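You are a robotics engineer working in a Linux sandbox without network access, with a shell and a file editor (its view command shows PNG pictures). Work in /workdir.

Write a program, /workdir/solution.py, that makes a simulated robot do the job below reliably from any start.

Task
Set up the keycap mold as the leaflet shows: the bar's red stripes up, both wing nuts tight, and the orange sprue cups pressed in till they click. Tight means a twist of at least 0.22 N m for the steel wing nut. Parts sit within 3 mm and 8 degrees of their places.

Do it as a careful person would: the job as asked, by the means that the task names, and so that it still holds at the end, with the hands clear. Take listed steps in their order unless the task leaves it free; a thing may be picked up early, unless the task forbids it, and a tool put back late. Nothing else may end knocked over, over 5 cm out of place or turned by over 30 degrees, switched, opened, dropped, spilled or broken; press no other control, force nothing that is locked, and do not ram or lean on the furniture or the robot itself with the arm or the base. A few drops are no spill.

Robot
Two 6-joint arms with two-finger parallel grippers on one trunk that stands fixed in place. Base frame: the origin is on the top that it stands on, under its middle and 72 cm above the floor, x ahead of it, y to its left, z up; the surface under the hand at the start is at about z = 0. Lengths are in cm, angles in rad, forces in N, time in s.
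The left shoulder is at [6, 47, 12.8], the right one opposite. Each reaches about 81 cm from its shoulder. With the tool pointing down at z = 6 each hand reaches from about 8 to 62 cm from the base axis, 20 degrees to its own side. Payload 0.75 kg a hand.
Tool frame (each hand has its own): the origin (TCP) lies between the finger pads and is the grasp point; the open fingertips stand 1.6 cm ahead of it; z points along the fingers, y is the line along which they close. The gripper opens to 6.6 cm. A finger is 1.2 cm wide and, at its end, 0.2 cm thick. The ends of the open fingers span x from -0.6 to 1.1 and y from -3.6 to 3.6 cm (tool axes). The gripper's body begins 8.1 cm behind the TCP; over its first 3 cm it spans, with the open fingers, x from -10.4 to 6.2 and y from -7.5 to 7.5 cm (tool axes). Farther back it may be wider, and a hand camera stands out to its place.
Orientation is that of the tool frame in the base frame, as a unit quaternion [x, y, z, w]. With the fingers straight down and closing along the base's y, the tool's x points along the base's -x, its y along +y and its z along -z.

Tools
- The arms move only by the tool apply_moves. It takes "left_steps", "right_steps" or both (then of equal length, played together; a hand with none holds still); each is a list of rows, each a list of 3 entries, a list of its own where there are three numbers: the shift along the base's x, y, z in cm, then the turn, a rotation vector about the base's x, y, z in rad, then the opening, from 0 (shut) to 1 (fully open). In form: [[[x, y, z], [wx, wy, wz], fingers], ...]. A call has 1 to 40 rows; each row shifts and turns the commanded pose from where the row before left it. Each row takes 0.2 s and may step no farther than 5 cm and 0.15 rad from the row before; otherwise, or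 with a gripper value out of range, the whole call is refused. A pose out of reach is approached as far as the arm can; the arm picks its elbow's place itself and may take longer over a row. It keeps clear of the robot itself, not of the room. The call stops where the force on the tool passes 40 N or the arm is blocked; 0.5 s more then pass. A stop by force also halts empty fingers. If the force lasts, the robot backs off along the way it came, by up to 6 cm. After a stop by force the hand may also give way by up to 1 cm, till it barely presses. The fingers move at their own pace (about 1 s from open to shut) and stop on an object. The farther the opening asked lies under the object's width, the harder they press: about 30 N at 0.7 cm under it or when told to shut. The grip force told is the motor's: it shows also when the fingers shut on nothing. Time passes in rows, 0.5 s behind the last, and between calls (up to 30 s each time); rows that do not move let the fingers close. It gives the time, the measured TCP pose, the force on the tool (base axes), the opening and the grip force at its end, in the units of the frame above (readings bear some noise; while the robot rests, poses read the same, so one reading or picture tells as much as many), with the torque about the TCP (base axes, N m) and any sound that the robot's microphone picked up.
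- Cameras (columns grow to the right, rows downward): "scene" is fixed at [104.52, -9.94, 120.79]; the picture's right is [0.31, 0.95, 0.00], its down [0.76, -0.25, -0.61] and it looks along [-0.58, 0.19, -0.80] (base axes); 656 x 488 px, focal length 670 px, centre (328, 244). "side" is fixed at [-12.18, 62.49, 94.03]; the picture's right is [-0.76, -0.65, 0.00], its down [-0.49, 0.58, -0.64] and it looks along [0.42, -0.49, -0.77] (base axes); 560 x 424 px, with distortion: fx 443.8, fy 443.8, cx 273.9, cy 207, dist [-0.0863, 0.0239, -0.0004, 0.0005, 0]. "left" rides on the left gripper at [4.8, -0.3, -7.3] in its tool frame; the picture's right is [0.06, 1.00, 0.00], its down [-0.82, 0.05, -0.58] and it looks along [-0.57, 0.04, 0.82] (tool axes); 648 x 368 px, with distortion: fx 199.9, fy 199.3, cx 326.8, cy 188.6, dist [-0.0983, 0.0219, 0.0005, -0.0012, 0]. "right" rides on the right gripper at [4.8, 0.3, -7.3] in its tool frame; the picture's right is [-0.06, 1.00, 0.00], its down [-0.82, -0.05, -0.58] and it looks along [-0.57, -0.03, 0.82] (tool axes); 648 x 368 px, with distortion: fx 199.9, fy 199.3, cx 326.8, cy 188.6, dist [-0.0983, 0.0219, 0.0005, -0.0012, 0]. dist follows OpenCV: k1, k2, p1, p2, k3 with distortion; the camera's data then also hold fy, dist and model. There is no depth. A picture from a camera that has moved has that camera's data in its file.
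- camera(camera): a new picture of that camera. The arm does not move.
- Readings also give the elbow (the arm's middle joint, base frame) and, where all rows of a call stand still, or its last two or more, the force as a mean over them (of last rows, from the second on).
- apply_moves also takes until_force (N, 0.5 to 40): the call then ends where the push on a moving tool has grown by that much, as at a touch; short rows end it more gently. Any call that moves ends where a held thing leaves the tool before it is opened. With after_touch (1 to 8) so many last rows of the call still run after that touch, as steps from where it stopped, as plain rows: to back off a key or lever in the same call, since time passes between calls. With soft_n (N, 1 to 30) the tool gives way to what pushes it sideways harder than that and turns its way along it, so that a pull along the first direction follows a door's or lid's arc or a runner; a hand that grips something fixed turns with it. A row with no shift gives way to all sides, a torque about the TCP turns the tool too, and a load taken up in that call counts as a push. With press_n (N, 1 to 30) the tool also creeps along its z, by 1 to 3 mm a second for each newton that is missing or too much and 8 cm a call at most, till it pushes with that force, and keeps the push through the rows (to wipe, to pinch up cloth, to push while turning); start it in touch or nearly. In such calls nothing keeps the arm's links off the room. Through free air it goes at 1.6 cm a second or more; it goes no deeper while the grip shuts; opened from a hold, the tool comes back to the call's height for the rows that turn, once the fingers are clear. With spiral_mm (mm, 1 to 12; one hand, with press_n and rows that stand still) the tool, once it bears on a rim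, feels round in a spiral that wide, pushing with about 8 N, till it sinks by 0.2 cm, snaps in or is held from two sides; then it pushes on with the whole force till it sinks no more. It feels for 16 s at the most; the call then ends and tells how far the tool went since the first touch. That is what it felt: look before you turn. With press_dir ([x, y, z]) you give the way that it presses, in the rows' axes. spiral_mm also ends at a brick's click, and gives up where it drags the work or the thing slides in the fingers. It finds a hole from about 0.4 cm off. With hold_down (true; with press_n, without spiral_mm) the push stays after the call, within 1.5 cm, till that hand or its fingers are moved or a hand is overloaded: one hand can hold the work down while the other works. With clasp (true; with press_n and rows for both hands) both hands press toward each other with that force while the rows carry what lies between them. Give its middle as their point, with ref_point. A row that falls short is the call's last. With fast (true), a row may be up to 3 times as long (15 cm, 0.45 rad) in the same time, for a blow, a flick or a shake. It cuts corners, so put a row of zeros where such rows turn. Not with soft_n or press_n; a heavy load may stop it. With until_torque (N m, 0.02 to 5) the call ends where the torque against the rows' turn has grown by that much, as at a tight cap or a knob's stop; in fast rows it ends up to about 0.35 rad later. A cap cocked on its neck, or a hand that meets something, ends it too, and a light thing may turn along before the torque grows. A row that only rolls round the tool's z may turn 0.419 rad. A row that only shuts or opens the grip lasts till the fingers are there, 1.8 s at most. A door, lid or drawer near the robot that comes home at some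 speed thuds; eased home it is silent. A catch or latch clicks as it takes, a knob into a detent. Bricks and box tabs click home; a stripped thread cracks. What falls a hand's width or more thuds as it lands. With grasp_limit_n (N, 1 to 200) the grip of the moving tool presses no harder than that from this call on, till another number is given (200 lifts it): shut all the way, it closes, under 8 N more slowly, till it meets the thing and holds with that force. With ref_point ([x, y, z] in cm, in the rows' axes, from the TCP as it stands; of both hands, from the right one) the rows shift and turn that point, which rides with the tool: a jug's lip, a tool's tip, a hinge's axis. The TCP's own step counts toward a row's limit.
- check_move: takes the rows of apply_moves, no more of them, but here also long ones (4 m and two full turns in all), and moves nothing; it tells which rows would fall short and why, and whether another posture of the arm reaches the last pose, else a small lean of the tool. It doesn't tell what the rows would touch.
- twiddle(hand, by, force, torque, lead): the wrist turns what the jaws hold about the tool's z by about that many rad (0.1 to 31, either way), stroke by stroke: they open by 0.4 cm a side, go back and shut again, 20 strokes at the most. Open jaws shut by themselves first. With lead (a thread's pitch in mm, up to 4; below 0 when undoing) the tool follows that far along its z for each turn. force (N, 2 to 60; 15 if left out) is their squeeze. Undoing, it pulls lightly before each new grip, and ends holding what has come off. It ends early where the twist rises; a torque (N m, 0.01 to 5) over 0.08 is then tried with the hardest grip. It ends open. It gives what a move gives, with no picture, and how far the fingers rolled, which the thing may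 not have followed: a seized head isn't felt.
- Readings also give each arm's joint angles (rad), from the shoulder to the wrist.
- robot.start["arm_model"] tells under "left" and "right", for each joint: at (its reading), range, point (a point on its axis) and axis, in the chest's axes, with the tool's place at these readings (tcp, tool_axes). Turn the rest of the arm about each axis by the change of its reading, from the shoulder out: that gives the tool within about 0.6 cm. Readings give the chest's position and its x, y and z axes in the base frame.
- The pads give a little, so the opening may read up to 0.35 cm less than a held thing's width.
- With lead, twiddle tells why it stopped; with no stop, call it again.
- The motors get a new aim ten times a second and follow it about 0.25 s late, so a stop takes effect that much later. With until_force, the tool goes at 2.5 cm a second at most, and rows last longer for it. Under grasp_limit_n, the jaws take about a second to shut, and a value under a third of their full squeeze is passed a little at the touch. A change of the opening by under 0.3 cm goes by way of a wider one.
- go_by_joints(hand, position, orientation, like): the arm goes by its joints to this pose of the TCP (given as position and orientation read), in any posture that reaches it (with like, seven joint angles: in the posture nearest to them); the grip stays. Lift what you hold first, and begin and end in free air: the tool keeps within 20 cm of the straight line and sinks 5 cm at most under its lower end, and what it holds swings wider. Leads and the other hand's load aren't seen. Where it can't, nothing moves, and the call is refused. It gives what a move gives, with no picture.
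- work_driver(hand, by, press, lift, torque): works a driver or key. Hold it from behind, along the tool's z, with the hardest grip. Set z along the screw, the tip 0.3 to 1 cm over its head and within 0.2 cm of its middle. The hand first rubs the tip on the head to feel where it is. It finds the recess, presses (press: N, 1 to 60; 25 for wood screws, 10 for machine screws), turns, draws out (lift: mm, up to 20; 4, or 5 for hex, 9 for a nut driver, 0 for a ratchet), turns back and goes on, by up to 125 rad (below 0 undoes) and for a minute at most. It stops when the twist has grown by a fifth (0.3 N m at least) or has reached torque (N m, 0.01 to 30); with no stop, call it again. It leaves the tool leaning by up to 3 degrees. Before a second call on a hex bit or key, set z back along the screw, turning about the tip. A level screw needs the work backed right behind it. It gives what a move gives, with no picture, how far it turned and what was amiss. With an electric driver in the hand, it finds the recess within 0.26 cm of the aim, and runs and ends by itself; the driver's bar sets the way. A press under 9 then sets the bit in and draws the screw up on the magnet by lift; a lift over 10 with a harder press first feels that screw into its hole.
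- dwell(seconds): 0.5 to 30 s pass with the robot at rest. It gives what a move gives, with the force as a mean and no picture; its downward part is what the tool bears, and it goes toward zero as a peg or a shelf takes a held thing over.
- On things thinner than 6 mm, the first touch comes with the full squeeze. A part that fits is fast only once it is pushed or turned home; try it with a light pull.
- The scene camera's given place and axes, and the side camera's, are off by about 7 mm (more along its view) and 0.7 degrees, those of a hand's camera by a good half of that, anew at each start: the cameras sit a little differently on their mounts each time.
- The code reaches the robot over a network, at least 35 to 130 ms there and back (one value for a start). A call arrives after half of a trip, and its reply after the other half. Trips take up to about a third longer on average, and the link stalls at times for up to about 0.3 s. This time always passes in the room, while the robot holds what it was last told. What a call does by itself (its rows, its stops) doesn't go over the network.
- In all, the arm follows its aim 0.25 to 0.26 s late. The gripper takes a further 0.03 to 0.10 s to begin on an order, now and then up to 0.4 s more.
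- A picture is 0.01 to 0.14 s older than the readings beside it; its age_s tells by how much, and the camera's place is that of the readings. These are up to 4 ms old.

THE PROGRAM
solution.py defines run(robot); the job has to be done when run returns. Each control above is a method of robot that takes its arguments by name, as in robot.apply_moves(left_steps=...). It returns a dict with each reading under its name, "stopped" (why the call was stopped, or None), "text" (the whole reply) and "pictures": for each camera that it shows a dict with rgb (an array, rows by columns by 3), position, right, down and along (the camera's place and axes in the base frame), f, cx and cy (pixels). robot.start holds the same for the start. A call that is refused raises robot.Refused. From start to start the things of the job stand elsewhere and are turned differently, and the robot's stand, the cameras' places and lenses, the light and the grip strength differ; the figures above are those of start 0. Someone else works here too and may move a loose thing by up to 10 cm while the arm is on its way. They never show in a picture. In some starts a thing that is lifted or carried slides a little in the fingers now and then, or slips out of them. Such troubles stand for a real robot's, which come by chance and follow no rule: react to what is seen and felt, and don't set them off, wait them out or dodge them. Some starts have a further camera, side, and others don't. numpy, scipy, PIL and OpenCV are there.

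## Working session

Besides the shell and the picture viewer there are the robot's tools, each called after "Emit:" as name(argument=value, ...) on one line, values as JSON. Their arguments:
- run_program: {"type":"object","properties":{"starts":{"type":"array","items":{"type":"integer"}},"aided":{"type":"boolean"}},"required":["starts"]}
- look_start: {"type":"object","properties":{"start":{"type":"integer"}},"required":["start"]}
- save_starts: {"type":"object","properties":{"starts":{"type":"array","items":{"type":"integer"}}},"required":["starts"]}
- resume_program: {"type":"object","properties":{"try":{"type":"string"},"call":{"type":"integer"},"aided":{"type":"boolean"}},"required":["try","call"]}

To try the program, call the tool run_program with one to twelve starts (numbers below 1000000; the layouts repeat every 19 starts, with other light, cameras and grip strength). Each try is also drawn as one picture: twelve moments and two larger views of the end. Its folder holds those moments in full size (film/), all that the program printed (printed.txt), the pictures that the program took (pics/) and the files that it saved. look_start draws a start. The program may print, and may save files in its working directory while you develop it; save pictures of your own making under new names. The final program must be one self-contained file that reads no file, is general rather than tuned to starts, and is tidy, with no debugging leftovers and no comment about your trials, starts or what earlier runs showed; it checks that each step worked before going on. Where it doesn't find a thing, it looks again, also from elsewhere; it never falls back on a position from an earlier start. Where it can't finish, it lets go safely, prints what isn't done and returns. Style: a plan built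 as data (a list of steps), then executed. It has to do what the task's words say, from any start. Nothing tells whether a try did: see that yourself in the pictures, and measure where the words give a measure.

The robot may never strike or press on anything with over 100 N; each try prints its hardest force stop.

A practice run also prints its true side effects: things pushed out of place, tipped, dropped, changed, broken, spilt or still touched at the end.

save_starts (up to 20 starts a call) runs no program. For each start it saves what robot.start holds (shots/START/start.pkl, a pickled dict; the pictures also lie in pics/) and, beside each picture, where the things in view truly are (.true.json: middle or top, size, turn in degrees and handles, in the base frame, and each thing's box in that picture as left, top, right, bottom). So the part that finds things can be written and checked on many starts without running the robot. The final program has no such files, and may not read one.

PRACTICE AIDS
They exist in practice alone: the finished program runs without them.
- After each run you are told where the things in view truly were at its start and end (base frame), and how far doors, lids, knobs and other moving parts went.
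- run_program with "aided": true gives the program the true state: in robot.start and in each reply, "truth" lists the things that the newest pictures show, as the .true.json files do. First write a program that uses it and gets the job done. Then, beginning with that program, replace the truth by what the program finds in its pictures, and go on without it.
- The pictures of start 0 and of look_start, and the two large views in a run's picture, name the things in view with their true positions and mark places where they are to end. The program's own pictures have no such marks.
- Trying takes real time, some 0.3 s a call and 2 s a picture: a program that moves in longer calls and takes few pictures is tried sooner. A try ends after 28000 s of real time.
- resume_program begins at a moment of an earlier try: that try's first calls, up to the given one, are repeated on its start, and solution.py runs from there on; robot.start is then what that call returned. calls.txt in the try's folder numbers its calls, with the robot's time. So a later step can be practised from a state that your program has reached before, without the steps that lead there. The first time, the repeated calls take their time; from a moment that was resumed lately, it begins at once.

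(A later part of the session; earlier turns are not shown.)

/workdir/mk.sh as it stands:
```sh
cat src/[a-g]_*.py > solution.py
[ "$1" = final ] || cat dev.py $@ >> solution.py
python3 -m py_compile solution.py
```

```bash
cd /workdir && cat src/c_vision.py src/e_find.py; sh mk.sh
```

```text
# ---------------------------------------------------------------- pictures

class Picture:
    DIRECTIONS = 12

    def __init__(self, data):
        self.given_pose = frame(data["position"], np.array([data["right"], data["down"], data["along"]]).T)
        self.focal = np.array([data["f"], data.get("fy", data["f"])])
        self.centre = np.array([data["cx"], data["cy"]]) - 0.5
        self.dist = np.array(data.get("dist", np.zeros(5)), float)
        rgb = np.asarray(data["rgb"], np.float32)
        self.size = np.array(rgb.shape[1::-1])
        some = cv2.blur(rgb, (5, 5))[::4, ::4].reshape(-1, 3)
        greys = some[(np.ptp(some, axis=1) < 0.2 * some.max(1)) & (some.min(1) > 60) & (some.max(1) < 220)]
        grey = np.median(greys, axis=0) if len(greys) > 100 else np.full(3, 120, np.float32)
        self.rgb = rgb * (120 / grey)
        self._channels, self._distances = {}, {}

    def project(self, points):
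        z = np.maximum(points[..., 2], 0.3)
        x, y = points[..., 0] / z, points[..., 1] / z
        r = x * x + y * y
        k1, k2, p1, p2, k3 = self.dist
        gain = 1 + r * (k1 + r * (k2 + r * k3))
        bent = np.stack([x * gain + 2 * p1 * x * y + p2 * (r + 2 * x * x),
                         y * gain + 2 * p2 * x * y + p1 * (r + 2 * y * y)], -1)
        return bent * self.focal + self.centre

    def inside(self, pixels, margin=4):
        return ((pixels >= margin) & (pixels <= self.size - 1 - margin)).all(-1)

    def pixels_and_normals(self, pose, edges):
        pixels = self.project(transform(pose, edges[:, :3]))
        along = self.project(transform(pose, edges[:, :3] + 0.01 * edges[:, 3:])) - pixels
        along /= norm(along, axis=1, keepdims=True) + 1e-12
        return pixels, along[:, ::-1] * (1, -1)

    def channel(self, name):
        name = "light" if name == "any" else name
        if name not in self._channels:
            self._channels[name] = cv2.GaussianBlur(self.rgb @ np.float32(CHANNELS[name]), (0, 0), 0.6)
        return self._channels[name]

    def distances(self, name):
        """For each direction, how far every pixel is from an edge that rises in that direction."""
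        if name not in self._distances:
            smooth = cv2.GaussianBlur(self.channel(name), (0, 0), 0.7)
            gx, gy = cv2.Sobel(smooth, cv2.CV_32F, 1, 0), cv2.Sobel(smooth, cv2.CV_32F, 0, 1)
            edge = cv2.Canny(gx.astype(np.int16), gy.astype(np.int16), 25, 42, L2gradient=True) > 0
            rise, maps = np.arctan2(gy[edge], gx[edge]), []
            for k in range(self.DIRECTIONS):
                match = np.cos(rise - 2 * np.pi * k / self.DIRECTIONS)
                free = np.ones(edge.shape, np.uint8)
                free[edge] = (abs(match) if name == "any" else match) < 0.88
                maps.append(cv2.distanceTransform(free, cv2.DIST_L2, 3))
            self._distances[name] = np.array(maps)
        return self._distances[name]

    def nearest_edges(self, names, pixels, normals, reach):
        """How far along each normal the best edge lies, and whether there is one."""
        steps = np.arange(-reach - 1, reach + 1.01, 0.5)
        profile = np.zeros((len(pixels), len(steps)))
        for name, aside in itertools.product(sorted(set(names)), (-1, 0, 1)):
            k = names == name
            at = (pixels[k] + aside * normals[k, ::-1] * (1, -1))[:, None] + steps[:, None] * normals[k, None]
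            profile[k] += cv2.remap(self.channel(name), at.astype(np.float32), None, cv2.INTER_CUBIC,
                                    borderMode=cv2.BORDER_REPLICATE) / 3
        rise = profile[:, 2:] - profile[:, :-2]
        rise[names == "any"] = abs(rise[names == "any"])
        before, here, after, steps = rise[:, :-2], rise[:, 1:-1], rise[:, 2:], steps[2:-2]
        score = np.where((here >= before) & (here >= after) & (here > 4.5), here, 0)
        best = np.arange(len(pixels)), (score * np.exp(-0.5 * (steps / reach) ** 2)).argmax(1)
        bend = np.minimum(before[best] - 2 * here[best] + after[best], -1e-6)
        return steps[best[1]] + np.clip(0.25 * (before[best] - after[best]) / bend, -0.5, 0.5), score[best] > 0


class Fit:
    """The pose of an edge model in a picture, from a guess and that guess's covariance."""

    def __init__(self, picture, guess, covariance, edges_at):
        self.picture, self.guess, self.covariance, self.edges_at = picture, guess, covariance, edges_at
        self.pose, self.information = guess, np.zeros((6, 6))
        self.support = self.surprise = 0.0
        names, edges = edges_at(guess)
        self.count = len(edges)
        if self.count >= 16:
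            self._search(names, edges)
            self._refine(*edges_at(self.pose))

    def good(self, support=0.6):
        return self.count >= 16 and self.support >= support and self.surprise < 7

    def _flow(self, edges):
        """How the edges' pixels move with a twist of the model."""
        points = edges[:, :3]
        moves = [np.tile(e, (len(points), 1)) for e in np.eye(3)] + [np.cross(e, points) for e in np.eye(3)]
        pixels = self.picture.project(transform(self.pose, points + 1e-5 * np.array([0 * points] + moves)))
        return (pixels[1:] - pixels[0]) * 1e5

    def _search(self, names, edges):
        """Chamfer matching over poses drawn from the guess's spread, narrowed round by round."""
        picture, random = self.picture, np.random.default_rng(0)
        some = random.permutation(len(edges))[:150]
        names, edges = names[some], edges[some]
        root = np.linalg.cholesky(self.covariance)
        flow = root.T @ self._flow(edges).reshape(6, -1)
        spread, axes = np.linalg.eigh(flow @ flow.T / len(edges) + 1e-9 * np.eye(6))
        spread = np.sqrt(spread)
        if spread[-1] < 1:
            return
        normals = picture.pixels_and_normals(self.pose, edges)[1]
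        way = np.round(np.arctan2(normals[:, 1], normals[:, 0]) / (2 * np.pi) * picture.DIRECTIONS).astype(int)
        rounds = [r for r in ((14, 7), (10, 5), (7, 3), (5, 2), (4, 1.2), (3, 0.7), (3, 0)) if r[1] < 1.5 * spread[-1]]
        draws = 1.2 * random.normal(size=(3000 if spread[-1] > 5 else 800, 6))
        draws[0] = 0
        for cap, step in rounds:
            turns, shifts = exp_twists(draws @ root.T)
            points = transform(self.guess, edges[:, :3] @ turns.transpose(0, 2, 1) + shifts[:, None])
            at = np.clip(picture.project(points) + 0.5, 0, picture.size - 1).astype(int)
            cost = 0.003 * (draws ** 2).sum(1)
            for name in sorted(set(names)):
                k = names == name
                gaps = picture.distances(name)[way[k], at[:, k, 1], at[:, k, 0]]
                cost += np.minimum(gaps, cap).sum(1) / cap / len(edges)
            best = draws[np.argsort(cost)[:30]]
            jitter = random.normal(size=(600, 6)) * np.minimum(0.5, 0.6 * step / spread)
            draws = np.vstack([best, np.repeat(best, 20, axis=0) + jitter @ axes.T])
        self.pose = self.guess @ exp_twist(root @ draws[0])

    def _refine(self, names, edges):
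        """Robust Gauss-Newton steps; each colour may also bloom by a fraction of a pixel."""
        self.count = len(edges)
        if self.count < 16:
            return
        blooms = (names[:, None] == np.unique(names)).astype(float)
        bloom = np.zeros(blooms.shape[1])
        prior = np.eye(6 + len(bloom)) / 0.25 ** 2
        prior[:6, :6] = inv(self.covariance)
        for reach in (4, 3, 2, 2, 2):
            pixels, normals = self.picture.pixels_and_normals(self.pose, edges)
            offsets, found = self.picture.nearest_edges(names, pixels, normals, reach)
            offsets -= blooms @ (bloom + 0.2)
            slope = np.c_[(self._flow(edges) * normals).sum(2).T, blooms]
            state, step = np.r_[log_twist(inv(self.guess) @ self.pose), bloom], np.zeros(len(prior))
            for _ in range(3):
                weight = found / (1 + ((offsets - slope @ step) / (0.25 * reach)) ** 2) / 0.6 ** 2
                total = (slope.T * weight) @ slope + prior
                step = np.linalg.solve(total, slope.T @ (weight * offsets) - prior @ state)
            self.pose, bloom = self.pose @ exp_twist(step[:6]), bloom + step[6:]
        self.information = inv(inv(total)[:6, :6]) - prior[:6, :6]
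        self.support = np.mean(found & (abs(offsets - slope @ step) < 0.9))
        self.surprise = np.sqrt(state[:6] @ prior[:6, :6] @ state[:6])


# ---------------------------------------------------------------- finding things

class TopView:
    """A view redrawn as a map of the level plane at some height."""
    SCALE, CORNER, CELLS = 5, np.array([4.0, -56.0]), (280, 560)
    HUES = {"pink": (345, 22, 0.14), "red": (2, 14, 0.3), "teal": (166, 20, 0.3), "yellow": (50, 14, 0.3),
            "orange": (21, 13, 0.5)}  # hue, its leeway, least saturation

    def __init__(self, view, height):
        places = np.stack(np.indices(self.CELLS), -1) / self.SCALE + self.CORNER
        points = transform(inv(view.camera.pose), np.dstack([places, np.full(self.CELLS, height)]))
        above = view.camera.pose[2, 3] - height
        self.valid = view.shows(points) & (norm(points, axis=2) < 1.9 * above)
        rgb = cv2.remap(view.rgb, view.project(points).astype(np.float32), None, cv2.INTER_LINEAR)
        self.hue, self.saturation, _ = cv2.split(cv2.cvtColor(cv2.blur(rgb, (3, 3)), cv2.COLOR_RGB2HSV))
        self.light = rgb.mean(2)
        filled = np.where(self.valid, self.light, 120).clip(1, 255).astype(np.uint8)
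        self.contrast = self.light / cv2.medianBlur(filled, 15) - 1

    def mask(self, colour):
        if colour == "white":
            return self.valid & (self.light > 165) & (self.saturation < 0.2)
        if colour == "steel":
            return self.valid & (abs(self.contrast) > 0.22) & (self.saturation < 0.3)
        if colour == "board":
            return self.valid & (abs(self.contrast) < 0.2) & (self.saturation < 0.16) & (abs(self.light - 112) < 55)
        hue, leeway, saturation = self.HUES[colour]
        return (self.valid & (abs(wrap(self.hue - hue, 360)) < leeway) & (self.saturation > saturation)
                & (self.light > 40))

    def bare(self, place, radius):
        """Whether only the board shows around a place."""
        near = norm(np.stack(np.indices(self.CELLS), -1) / self.SCALE + self.CORNER - place, axis=2) < radius
        return near.any() and self.mask("board")[near].mean() > 0.97

    def blobs(self, colour, least, most, bridge=0.6):
        """Middle and heading of the patches of a colour whose area lies between least and most."""
        kernel = cv2.getStructuringElement(cv2.MORPH_ELLIPSE, (int(bridge * self.SCALE) | 1,) * 2)
        mask = cv2.morphologyEx(self.mask(colour).astype(np.uint8), cv2.MORPH_CLOSE, kernel)
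        count, labels, stats, _ = cv2.connectedComponentsWithStats(mask)
        for label in range(1, count):
            if least < stats[label, cv2.CC_STAT_AREA] / self.SCALE ** 2 < most:
                places = np.argwhere(labels == label) / self.SCALE + self.CORNER
                long_way = np.linalg.eigh(np.cov(places.T))[1][:, 1]
                yield places.mean(0), np.arctan2(long_way[1], long_way[0])


def level(place, z, yaw):
    return frame((place[0], place[1], z), (0, 0, yaw))


def base_guesses(view):
    """Bases that would explain three differently coloured tags in a row."""
    top = TopView(view, BOARD_TOP + PLATE)
    tags = {colour: [place for place, _ in top.blobs(colour, 0.8, 4.5)] for colour in LENGTHS}
    for colours in itertools.permutations(LENGTHS):
        for a, b, c in itertools.product(*[tags[colour] for colour in colours]):
            if abs(norm(c - a) - 12) < 3 and norm(a + c - 2 * b) < 1.5:
                yaw = np.arctan2(c[1] - a[1], c[0] - a[0])
                yield Base(colours), level(b, BOARD_TOP, yaw) @ frame((0, -2.8, 0))


def part_guesses(view, part):
    """Poses of a loose part that would explain a patch of its colour where nothing else is known."""
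    shape = part.shape
    if isinstance(shape, Bar):
        for place, yaw in TopView(view, BOARD_TOP + 1.6).blobs("red", 15, 90, bridge=3):
            yield level(place, BOARD_TOP + 0.8, yaw), (2, 0.4, 0.4, 0.01, 0.005, 0.04)
        return
    top, area = TopView(view, BOARD_TOP + 0.7 * shape.height), shape.length * shape.width
    for place, yaw in top.blobs(shape.colour, (0.08 if isinstance(shape, Nut) else 0.45) * area, 2.6 * area):
        pose = level(place, BOARD_TOP, yaw)
        if not part.world.hidden(view.camera.pose[:3, 3], transform(pose, [(0, 0, 0.7 * shape.height)]), part)[0]:
            if clearance(part.world, [place], but=part)[0] > 0.8:
                for turn in np.arange(0, shape.period - 0.1, np.pi / 4):
                    yield pose @ frame(turn=(0, 0, turn)), (0.6, 0.6, 0.02, 0.004, 0.004, 0.25)


def clearance(world, places, but=None, above=-np.inf):
    """How far places on the board are from the known things that reach above some height."""
    result = np.full(len(places), 99.0)
    for thing in world.things:
        if thing.known and thing is not but:
            pose = thing.pose
            for middle, half in thing.shape.solids:
                centre = transform(pose, middle)
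                if centre[2] + abs(pose[2, :3]) @ half > above:
                    own = (np.array(places)[:, :2] - centre[:2]) @ pose[:2, :3]
                    result = np.minimum(result, norm(np.maximum(abs(own) - half, 0), axis=1))
    return result


def find_base(view, base):
    best = None
    for shape, pose in base_guesses(view):
        base.shape = shape
        base.put(None, pose, (1.5, 1.5, 0.01, 0.001, 0.001, 0.08))
        fit = base.world.fit(view, base)
        if fit.good(0.75) and fit.count > 150 and (best is None or fit.support > best[0].support):
            best = fit, shape, pose
    base.local = None
    if best:
        fit, base.shape, pose = best
        base.put(None, pose, (1.5, 1.5, 0.01, 0.001, 0.001, 0.08))
        base.world.believe(view, base, fit)
    return base.known


def find_part(view, part):
    best = None
    for pose, spread in part_guesses(view, part):
        part.put(None, pose, spread)
        fit = part.world.fit(view, part)
        whole = sum(len(edges) for _, edges in part.shape.outline(inv(fit.pose)[:3, 3]))
        if fit.good(0.9 if isinstance(part.shape, Core) else 0.8) and fit.count > 0.75 * whole and (best is None or fit.support > best[0].support):
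            best = fit, pose, spread
    part.local = None
    if best:
        part.put(None, *best[1:])
        part.world.believe(view, part, best[0])
    return part.known
```

Emit:
run_program(starts=[0,1,3,4,5,6], aided=true)

```text
start 0: the program ran to its end; ended at 697 s after 599 calls; force stops 0; side effects: km cup is still touched; picture: runs/008_start0/film.png
truly, at the start (base frame, cm): pink mold block middle [22.2, 20.5, 2.0], turned -86.0 degrees; small mold core middle [29.7, -25.5, 1.7], turned -93.0 degrees; teal mold block middle [26.2, 29.0, 2.0], turned -89.0 degrees; large mold core middle [21.7, -18.5, 1.7], turned -89.0 degrees; yellow mold block middle [30.2, 22.5, 2.0], turned -87.0 degrees; medium mold core middle [29.2, -17.5, 1.7], turned -91.0 degrees; mold clamp bar middle [18.7, 1.5, 2.3], turned -90.0 degrees; steel wing nut middle [38.2, 24.5, 1.9], turned -90.0 degrees; steel wing nut middle [38.2, 31.5, 1.9], turned -90.0 degrees; sprue cup middle [38.2, -22.5, 2.0], turned -90.0 degrees; sprue cup middle [38.2, -27.8, 2.0], turned -90.0 degrees; sprue cup middle [38.2, -33.1, 2.0], turned -90.0 degrees; mold clamp base middle [27.2, 1.5, 4.3], turned -90.0 degrees; keycap mold board middle [30.7, 1.5, 1.0], turned -90.0 degrees; yellow tray middle [27.2, -50.5, 1.5], turned -90.0 degrees
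truly, at the end (base frame, cm): pink mold block middle [27.1, 7.2, 3.2], turned -90.0 degrees; small mold core middle [27.1, 7.1, 4.5], turned -90.0 degrees; teal mold block middle [27.2, 1.3, 3.2], turned -90.0 degrees; large mold core middle [27.2, 1.2, 4.5], turned -90.0 degrees; yellow mold block middle [27.2, -4.8, 3.2], turned -90.0 degrees; medium mold core middle [27.2, -4.8, 4.5], turned -90.0 degrees; mold clamp bar middle [27.1, 1.2, 6.4], turned -90.0 degrees; steel wing nut middle [27.2, 12.4, 6.8], turned -32.0 degrees; steel wing nut middle [27.3, -9.5, 8.7], turned -79.0 degrees; sprue cup middle [38.2, -22.6, 2.0], turned -90.0 degrees; sprue cup middle [27.8, 1.1, 8.4], turned -136.0 degrees; sprue cup middle [27.1, 7.3, 6.6], turned -11.0 degrees; mold clamp base middle [27.2, 1.2, 4.3], turned -90.0 degrees; keycap mold board middle [30.7, 1.4, 1.0], turned -90.0 degrees; keycap mold leaflet middle [58.6, 37.7, 13.3], turned -91.0 degrees; purple t-shirt middle [33.1, 70.1, 2.4], its own corners (two of the hem, then the upper outer ends) [[26.3, 69.1, 0.1], [28.8, 69.3, 0.2], [36.4, 65.6, 0.1], [25.6, 81.0, 0.1]], the middle of its top edge [37.7, 75.1, 0.2], 20% lying open
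                                                                                                                                                                                                                                                                                                                                                                                                                                                                                                                                                                                                                                                                                                                                                                                                                                                                                                                                                                                                                                                                                                                                                                                                                                                                                                                                                                                                                                                                                                                                                                                                                                                                                                                                                                                                                                                                                                                                                                                                                                                                                                                                                                                                                                                                                                                                                                                                                                                                                                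                                                                                          real 1902

start 1: the program ran to its end; ended at 190 s after 158 calls; force stops 0; side effects: km nut is still touched; picture: runs/008_start1/film.png
truly, at the start (base frame, cm): pink mold block middle [22.2, 20.5, 2.0], turned -86.0 degrees; small mold core middle [29.7, -25.5, 1.7], turned -93.0 degrees; teal mold block middle [26.2, 29.0, 2.0], turned -89.0 degrees; large mold core middle [21.7, -18.5, 1.7], turned -89.0 degrees; yellow mold block middle [30.2, 22.5, 2.0], turned -87.0 degrees; medium mold core middle [29.2, -17.5, 1.7], turned -91.0 degrees; mold clamp bar middle [18.7, 1.5, 2.3], turned -90.0 degrees; steel wing nut middle [38.2, 24.5, 1.9], turned -90.0 degrees; steel wing nut middle [38.2, 31.5, 1.9], turned -90.0 degrees; sprue cup middle [38.2, -22.5, 2.0], turned -90.0 degrees; sprue cup middle [38.2, -27.8, 2.0], turned -90.0 degrees; sprue cup middle [38.2, -33.1, 2.0], turned -90.0 degrees; mold clamp base middle [27.2, 1.5, 4.3], turned -90.0 degrees; keycap mold board middle [30.7, 1.5, 1.0], turned -90.0 degrees; yellow tray middle [27.2, -50.5, 1.5], turned -90.0 degrees
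truly, at the end (base frame, cm): pink mold block middle [27.2, 7.5, 3.2], turned -90.0 degrees; small mold core middle [27.3, 7.4, 4.5], turned -90.0 degrees; teal mold block middle [27.2, 1.4, 3.2], turned -90.0 degrees; large mold core middle [27.2, 1.4, 4.5], turned -90.0 degrees; yellow mold block middle [27.3, -4.5, 3.2], turned -90.0 degrees; medium mold core middle [27.2, -4.5, 4.5], turned -90.0 degrees; mold clamp bar middle [27.2, 1.4, 5.7], turned -90.0 degrees; steel wing nut middle [38.2, 24.5, 1.9], turned -90.0 degrees; steel wing nut middle [27.1, 12.8, 9.0], turned -135.0 degrees; sprue cup middle [38.2, -22.5, 2.0], turned -90.0 degrees; sprue cup middle [38.2, -27.8, 2.0], turned -90.0 degrees; sprue cup middle [38.2, -33.1, 2.0], turned -90.0 degrees; mold clamp base middle [27.2, 1.5, 4.3], turned -90.0 degrees; keycap mold board middle [30.7, 1.5, 1.0], turned -90.0 degrees; yellow tray middle [27.2, -50.5, 1.5], turned -90.0 degrees; orange sock middle [47.6, -62.6, 0.4], its own corners (two of the hem, then the upper outer ends) [[40.8, -75.5, 0.5], [53.8, -64.8, 0.5], [50.3, -47.6, 0.6], [44.8, -49.1, 0.7]], the middle of its top edge [46.5, -65.2, 0.1], 100% lying open
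                                                                                                                                                                                                                                                                                                                                                                                                                                                                                                                                                                                                                                                                                                                                                                                                                                                                                                                                                                                                                                                                                                                                                                                                                                                                                                                                                                                                                                                                                                                                                                                                                                                                                                                                                                                                                                                                                                                                                                                                                                                                                                                                                                                                                                                                                                                                                                                                                                                                                                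                                                                                           real 332

start 3: the program ran to its end; ended at 162 s after 121 calls; force stops 0; side effects: none; picture: runs/008_start3/film.png
truly, at the start (base frame, cm): pink mold block middle [22.2, 20.5, 2.0], turned -86.0 degrees; small mold core middle [29.7, -25.5, 1.7], turned -93.0 degrees; teal mold block middle [26.2, 29.0, 2.0], turned -89.0 degrees; large mold core middle [21.7, -18.5, 1.7], turned -89.0 degrees; yellow mold block middle [30.2, 22.5, 2.0], turned -87.0 degrees; medium mold core middle [29.2, -17.5, 1.7], turned -91.0 degrees; mold clamp bar middle [18.7, 1.5, 2.3], turned -90.0 degrees; steel wing nut middle [38.2, 24.5, 1.9], turned -90.0 degrees; steel wing nut middle [38.2, 31.5, 1.9], turned -90.0 degrees; sprue cup middle [38.2, -22.5, 2.0], turned -90.0 degrees; sprue cup middle [38.2, -27.8, 2.0], turned -90.0 degrees; sprue cup middle [38.2, -33.1, 2.0], turned -90.0 degrees; mold clamp base middle [27.2, 1.5, 4.3], turned -90.0 degrees; keycap mold board middle [30.7, 1.5, 1.0], turned -90.0 degrees; yellow tray middle [27.2, -50.5, 1.5], turned -90.0 degrees; keycap mold leaflet middle [58.8, 43.5, 13.3], turned -90.0 degrees
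truly, at the end (base frame, cm): pink mold block middle [27.2, 7.5, 3.2], turned -90.0 degrees; small mold core middle [27.2, 7.4, 4.5], turned -90.0 degrees; teal mold block middle [27.2, 1.5, 3.2], turned -90.0 degrees; large mold core middle [27.2, 1.5, 4.5], turned -90.0 degrees; yellow mold block middle [27.2, -4.5, 3.2], turned -90.0 degrees; medium mold core middle [27.2, -4.6, 4.5], turned -90.0 degrees; mold clamp bar middle [18.7, 1.7, 2.3], turned -90.0 degrees; steel wing nut middle [38.2, 24.5, 1.9], turned -90.0 degrees; steel wing nut middle [38.2, 31.5, 1.9], turned -90.0 degrees; sprue cup middle [38.2, -22.5, 2.0], turned -90.0 degrees; sprue cup middle [38.2, -27.8, 2.0], turned -90.0 degrees; sprue cup middle [38.2, -33.1, 2.0], turned -90.0 degrees; mold clamp base middle [27.2, 1.5, 4.3], turned -90.0 degrees; keycap mold board middle [30.7, 1.5, 1.0], turned -90.0 degrees; yellow tray middle [27.2, -50.5, 1.5], turned -90.0 degrees; orange sock middle [47.6, -62.6, 0.4], its own corners (two of the hem, then the upper outer ends) [[40.8, -75.5, 0.5], [53.8, -64.8, 0.5], [50.3, -47.6, 0.6], [44.8, -49.1, 0.7]], the middle of its top edge [46.5, -65.2, 0.1], 100% lying open
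                                                                                                                                                                                                                                                                                                                                                                                                                                                                                                                                                                                                                                                                                                                                                                                                                                                                                                                                                                                                                                                                                                                                                                                                                                                                                                                                                                                                                                                                                                                                                                                                                                                                                                                                                                                                                                                                                                                                                                                                                                                                                                                                                                                                                                                                                                                                                                                                                                                                                                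                                                                                           real 289

start 4: the program ran to its end; ended at 412 s after 351 calls; force stops 0; side effects: none; picture: runs/008_start4/film.png
truly, at the start (base frame, cm): pink mold block middle [22.2, 20.5, 2.0], turned -86.0 degrees; small mold core middle [29.7, -25.5, 1.7], turned -93.0 degrees; teal mold block middle [26.2, 29.0, 2.0], turned -89.0 degrees; large mold core middle [21.7, -18.5, 1.7], turned -89.0 degrees; yellow mold block middle [30.2, 22.5, 2.0], turned -87.0 degrees; medium mold core middle [29.2, -17.5, 1.7], turned -91.0 degrees; mold clamp bar middle [18.7, 1.5, 2.3], turned -90.0 degrees; steel wing nut middle [38.2, 24.5, 1.9], turned -90.0 degrees; steel wing nut middle [38.2, 31.5, 1.9], turned -90.0 degrees; sprue cup middle [38.2, -22.5, 2.0], turned -90.0 degrees; sprue cup middle [38.2, -27.8, 2.0], turned -90.0 degrees; sprue cup middle [38.2, -33.1, 2.0], turned -90.0 degrees; mold clamp base middle [27.2, 1.5, 4.3], turned -90.0 degrees; keycap mold board middle [30.7, 1.5, 1.0], turned -90.0 degrees; yellow tray middle [27.2, -50.5, 1.5], turned -90.0 degrees; keycap mold leaflet middle [58.7, 41.5, 13.3], turned -90.0 degrees
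truly, at the end (base frame, cm): pink mold block middle [27.3, 7.5, 3.2], turned -90.0 degrees; small mold core middle [27.3, 7.6, 4.5], turned -90.0 degrees; teal mold block middle [27.3, 1.5, 3.2], turned -90.0 degrees; large mold core middle [27.3, 1.6, 4.5], turned -90.0 degrees; yellow mold block middle [27.2, -4.5, 3.2], turned -90.0 degrees; medium mold core middle [27.2, -4.6, 4.5], turned -90.0 degrees; mold clamp bar middle [27.2, 1.5, 5.9], turned -90.0 degrees; steel wing nut middle [27.2, -9.7, 7.6], turned 149.0 degrees; steel wing nut middle [27.3, 12.7, 6.9], turned -167.0 degrees; sprue cup middle [38.2, -22.5, 2.0], turned -90.0 degrees; sprue cup middle [38.2, -27.8, 2.0], turned -90.0 degrees; sprue cup middle [38.2, -33.1, 2.0], turned -90.0 degrees; mold clamp base middle [27.3, 1.5, 4.3], turned -90.0 degrees; keycap mold board middle [30.7, 1.5, 1.0], turned -90.0 degrees; keycap mold leaflet middle [58.7, 41.5, 13.3], turned -90.0 degrees; purple t-shirt middle [33.1, 70.1, 2.4], its own corners (two of the hem, then the upper outer ends) [[26.3, 69.1, 0.1], [28.8, 69.3, 0.2], [36.4, 65.6, 0.1], [25.6, 81.0, 0.1]], the middle of its top edge [37.7, 75.1, 0.2], 20% lying open
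                                                                                                                                                                                                                                                                                                                                                                                                                                                                                                                                                                                                                                                                                                                                                                                                                                                                                                                                                                                                                                                                                                                                                                                                                                                                                                                                                                                                                                                                                                                                                                                                                                                                                                                                                                                                                                                                                                                                                                                                                                                                                                                                                                                                                                                                                                                                                                                                                                                                                                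                                                                                           real 792

start 5: the program ran to its end; ended at 265 s after 209 calls; force stops 0; side effects: km nut is still touched; picture: runs/008_start5/film.png
truly, at the start (base frame, cm): pink mold block middle [22.2, 20.5, 2.0], turned -86.0 degrees; small mold core middle [29.7, -25.5, 1.7], turned -93.0 degrees; teal mold block middle [26.2, 29.0, 2.0], turned -89.0 degrees; large mold core middle [21.7, -18.5, 1.7], turned -89.0 degrees; yellow mold block middle [30.2, 22.5, 2.0], turned -87.0 degrees; medium mold core middle [29.2, -17.5, 1.7], turned -91.0 degrees; mold clamp bar middle [18.7, 1.5, 2.3], turned -90.0 degrees; steel wing nut middle [38.2, 24.5, 1.9], turned -90.0 degrees; steel wing nut middle [38.2, 31.5, 1.9], turned -90.0 degrees; sprue cup middle [38.2, -22.5, 2.0], turned -90.0 degrees; sprue cup middle [38.2, -27.8, 2.0], turned -90.0 degrees; sprue cup middle [38.2, -33.1, 2.0], turned -90.0 degrees; mold clamp base middle [27.2, 1.5, 4.3], turned -90.0 degrees; keycap mold board middle [30.7, 1.5, 1.0], turned -90.0 degrees; yellow tray middle [27.2, -50.5, 1.5], turned -90.0 degrees; keycap mold leaflet middle [58.4, 43.6, 13.3], turned -89.0 degrees
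truly, at the end (base frame, cm): pink mold block middle [27.2, 7.5, 3.2], turned -90.0 degrees; small mold core middle [27.2, 7.5, 4.5], turned -90.0 degrees; teal mold block middle [27.2, 1.5, 3.2], turned -90.0 degrees; large mold core middle [27.3, 1.5, 4.5], turned -90.0 degrees; yellow mold block middle [27.2, -4.5, 3.2], turned -90.0 degrees; medium mold core middle [27.2, -4.5, 4.5], turned -90.0 degrees; mold clamp bar middle [27.1, 1.5, 5.7], turned -90.0 degrees; steel wing nut middle [27.1, 12.8, 9.4], turned -136.0 degrees; steel wing nut middle [27.2, -9.7, 7.6], turned -179.0 degrees; sprue cup middle [38.2, -22.5, 2.0], turned -90.0 degrees; sprue cup middle [38.2, -27.8, 2.0], turned -90.0 degrees; sprue cup middle [38.2, -33.1, 2.0], turned -90.0 degrees; mold clamp base middle [27.2, 1.5, 4.3], turned -90.0 degrees; keycap mold board middle [30.7, 1.5, 1.0], turned -90.0 degrees; yellow tray middle [27.2, -50.5, 1.5], turned -90.0 degrees; orange sock middle [47.6, -62.6, 0.4], its own corners (two of the hem, then the upper outer ends) [[40.8, -75.5, 0.5], [53.8, -64.8, 0.5], [50.3, -47.6, 0.6], [44.8, -49.1, 0.7]], the middle of its top edge [46.5, -65.2, 0.1], 100% lying open
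                                                                                                                                                                                                                                                                                                                                                                                                                                                                                                                                                                                                                                                                                                                                                                                                                                                                                                                                                                                                                                                                                                                                                                                                                                                                                                                                                                                                                                                                                                                                                                                                                                                                                                                                                                                                                                                                                                                                                                                                                                                                                                                                                                                                                                                                                                                                                                                                                                                                                                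                                                                                           real 453

start 6: the program ran to its end; ended at 287 s after 225 calls; force stops 0; side effects: none; picture: runs/008_start6/film.png
truly, at the start (base frame, cm): pink mold block middle [22.2, 20.5, 2.0], turned -86.0 degrees; small mold core middle [29.7, -25.5, 1.7], turned -93.0 degrees; teal mold block middle [26.2, 29.0, 2.0], turned -89.0 degrees; large mold core middle [21.7, -18.5, 1.7], turned -89.0 degrees; yellow mold block middle [30.2, 22.5, 2.0], turned -87.0 degrees; medium mold core middle [29.2, -17.5, 1.7], turned -91.0 degrees; mold clamp bar middle [18.7, 1.5, 2.3], turned -90.0 degrees; steel wing nut middle [38.2, 24.5, 1.9], turned -90.0 degrees; steel wing nut middle [38.2, 31.5, 1.9], turned -90.0 degrees; sprue cup middle [38.2, -22.5, 2.0], turned -90.0 degrees; sprue cup middle [38.2, -27.8, 2.0], turned -90.0 degrees; sprue cup middle [38.2, -33.1, 2.0], turned -90.0 degrees; mold clamp base middle [27.2, 1.5, 4.3], turned -90.0 degrees; keycap mold board middle [30.7, 1.5, 1.0], turned -90.0 degrees; yellow tray middle [27.2, -50.5, 1.5], turned -90.0 degrees; keycap mold leaflet middle [58.1, 40.0, 13.3], turned -90.0 degrees
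truly, at the end (base frame, cm): pink mold block middle [27.2, 7.5, 3.2], turned -90.0 degrees; small mold core middle [27.2, 7.4, 4.5], turned -90.0 degrees; teal mold block middle [27.3, 1.4, 3.2], turned -90.0 degrees; large mold core middle [27.2, 1.5, 4.5], turned -90.0 degrees; yellow mold block middle [27.2, -4.5, 3.2], turned -90.0 degrees; medium mold core middle [27.2, -4.5, 4.5], turned -90.0 degrees; mold clamp bar middle [27.2, 1.4, 5.7], turned -90.0 degrees; steel wing nut middle [25.7, 20.0, 1.6], turned -164.0 degrees; steel wing nut middle [27.2, -9.7, 7.6], turned 148.0 degrees; sprue cup middle [38.2, -22.5, 2.0], turned -90.0 degrees; sprue cup middle [38.2, -27.8, 2.0], turned -90.0 degrees; sprue cup middle [38.2, -33.1, 2.0], turned -90.0 degrees; mold clamp base middle [27.2, 1.5, 4.3], turned -90.0 degrees; keycap mold board middle [30.7, 1.5, 1.0], turned -90.0 degrees; yellow tray middle [27.2, -50.5, 1.5], turned -90.0 degrees; orange sock middle [47.6, -62.6, 0.4], its own corners (two of the hem, then the upper outer ends) [[40.8, -75.5, 0.5], [53.8, -64.8, 0.5], [50.3, -47.6, 0.6], [44.8, -49.1, 0.7]], the middle of its top edge [46.5, -65.2, 0.1], 100% lying open
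                                                                                                                                                                                                                                                                                                                                                                                                                                                                                                                                                                                                                                                                                                                                                                                                                                                                                                                                                                                                                                                                                                                                                                                                                                                                                                                                                                                                                                                                                                                                                                                                                                                                                                                                                                                                                                                                                                                                                                                                                                                                                                                                                                                                                                                                                                                                                                                                                                                                                                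                                                                                           real 510
```

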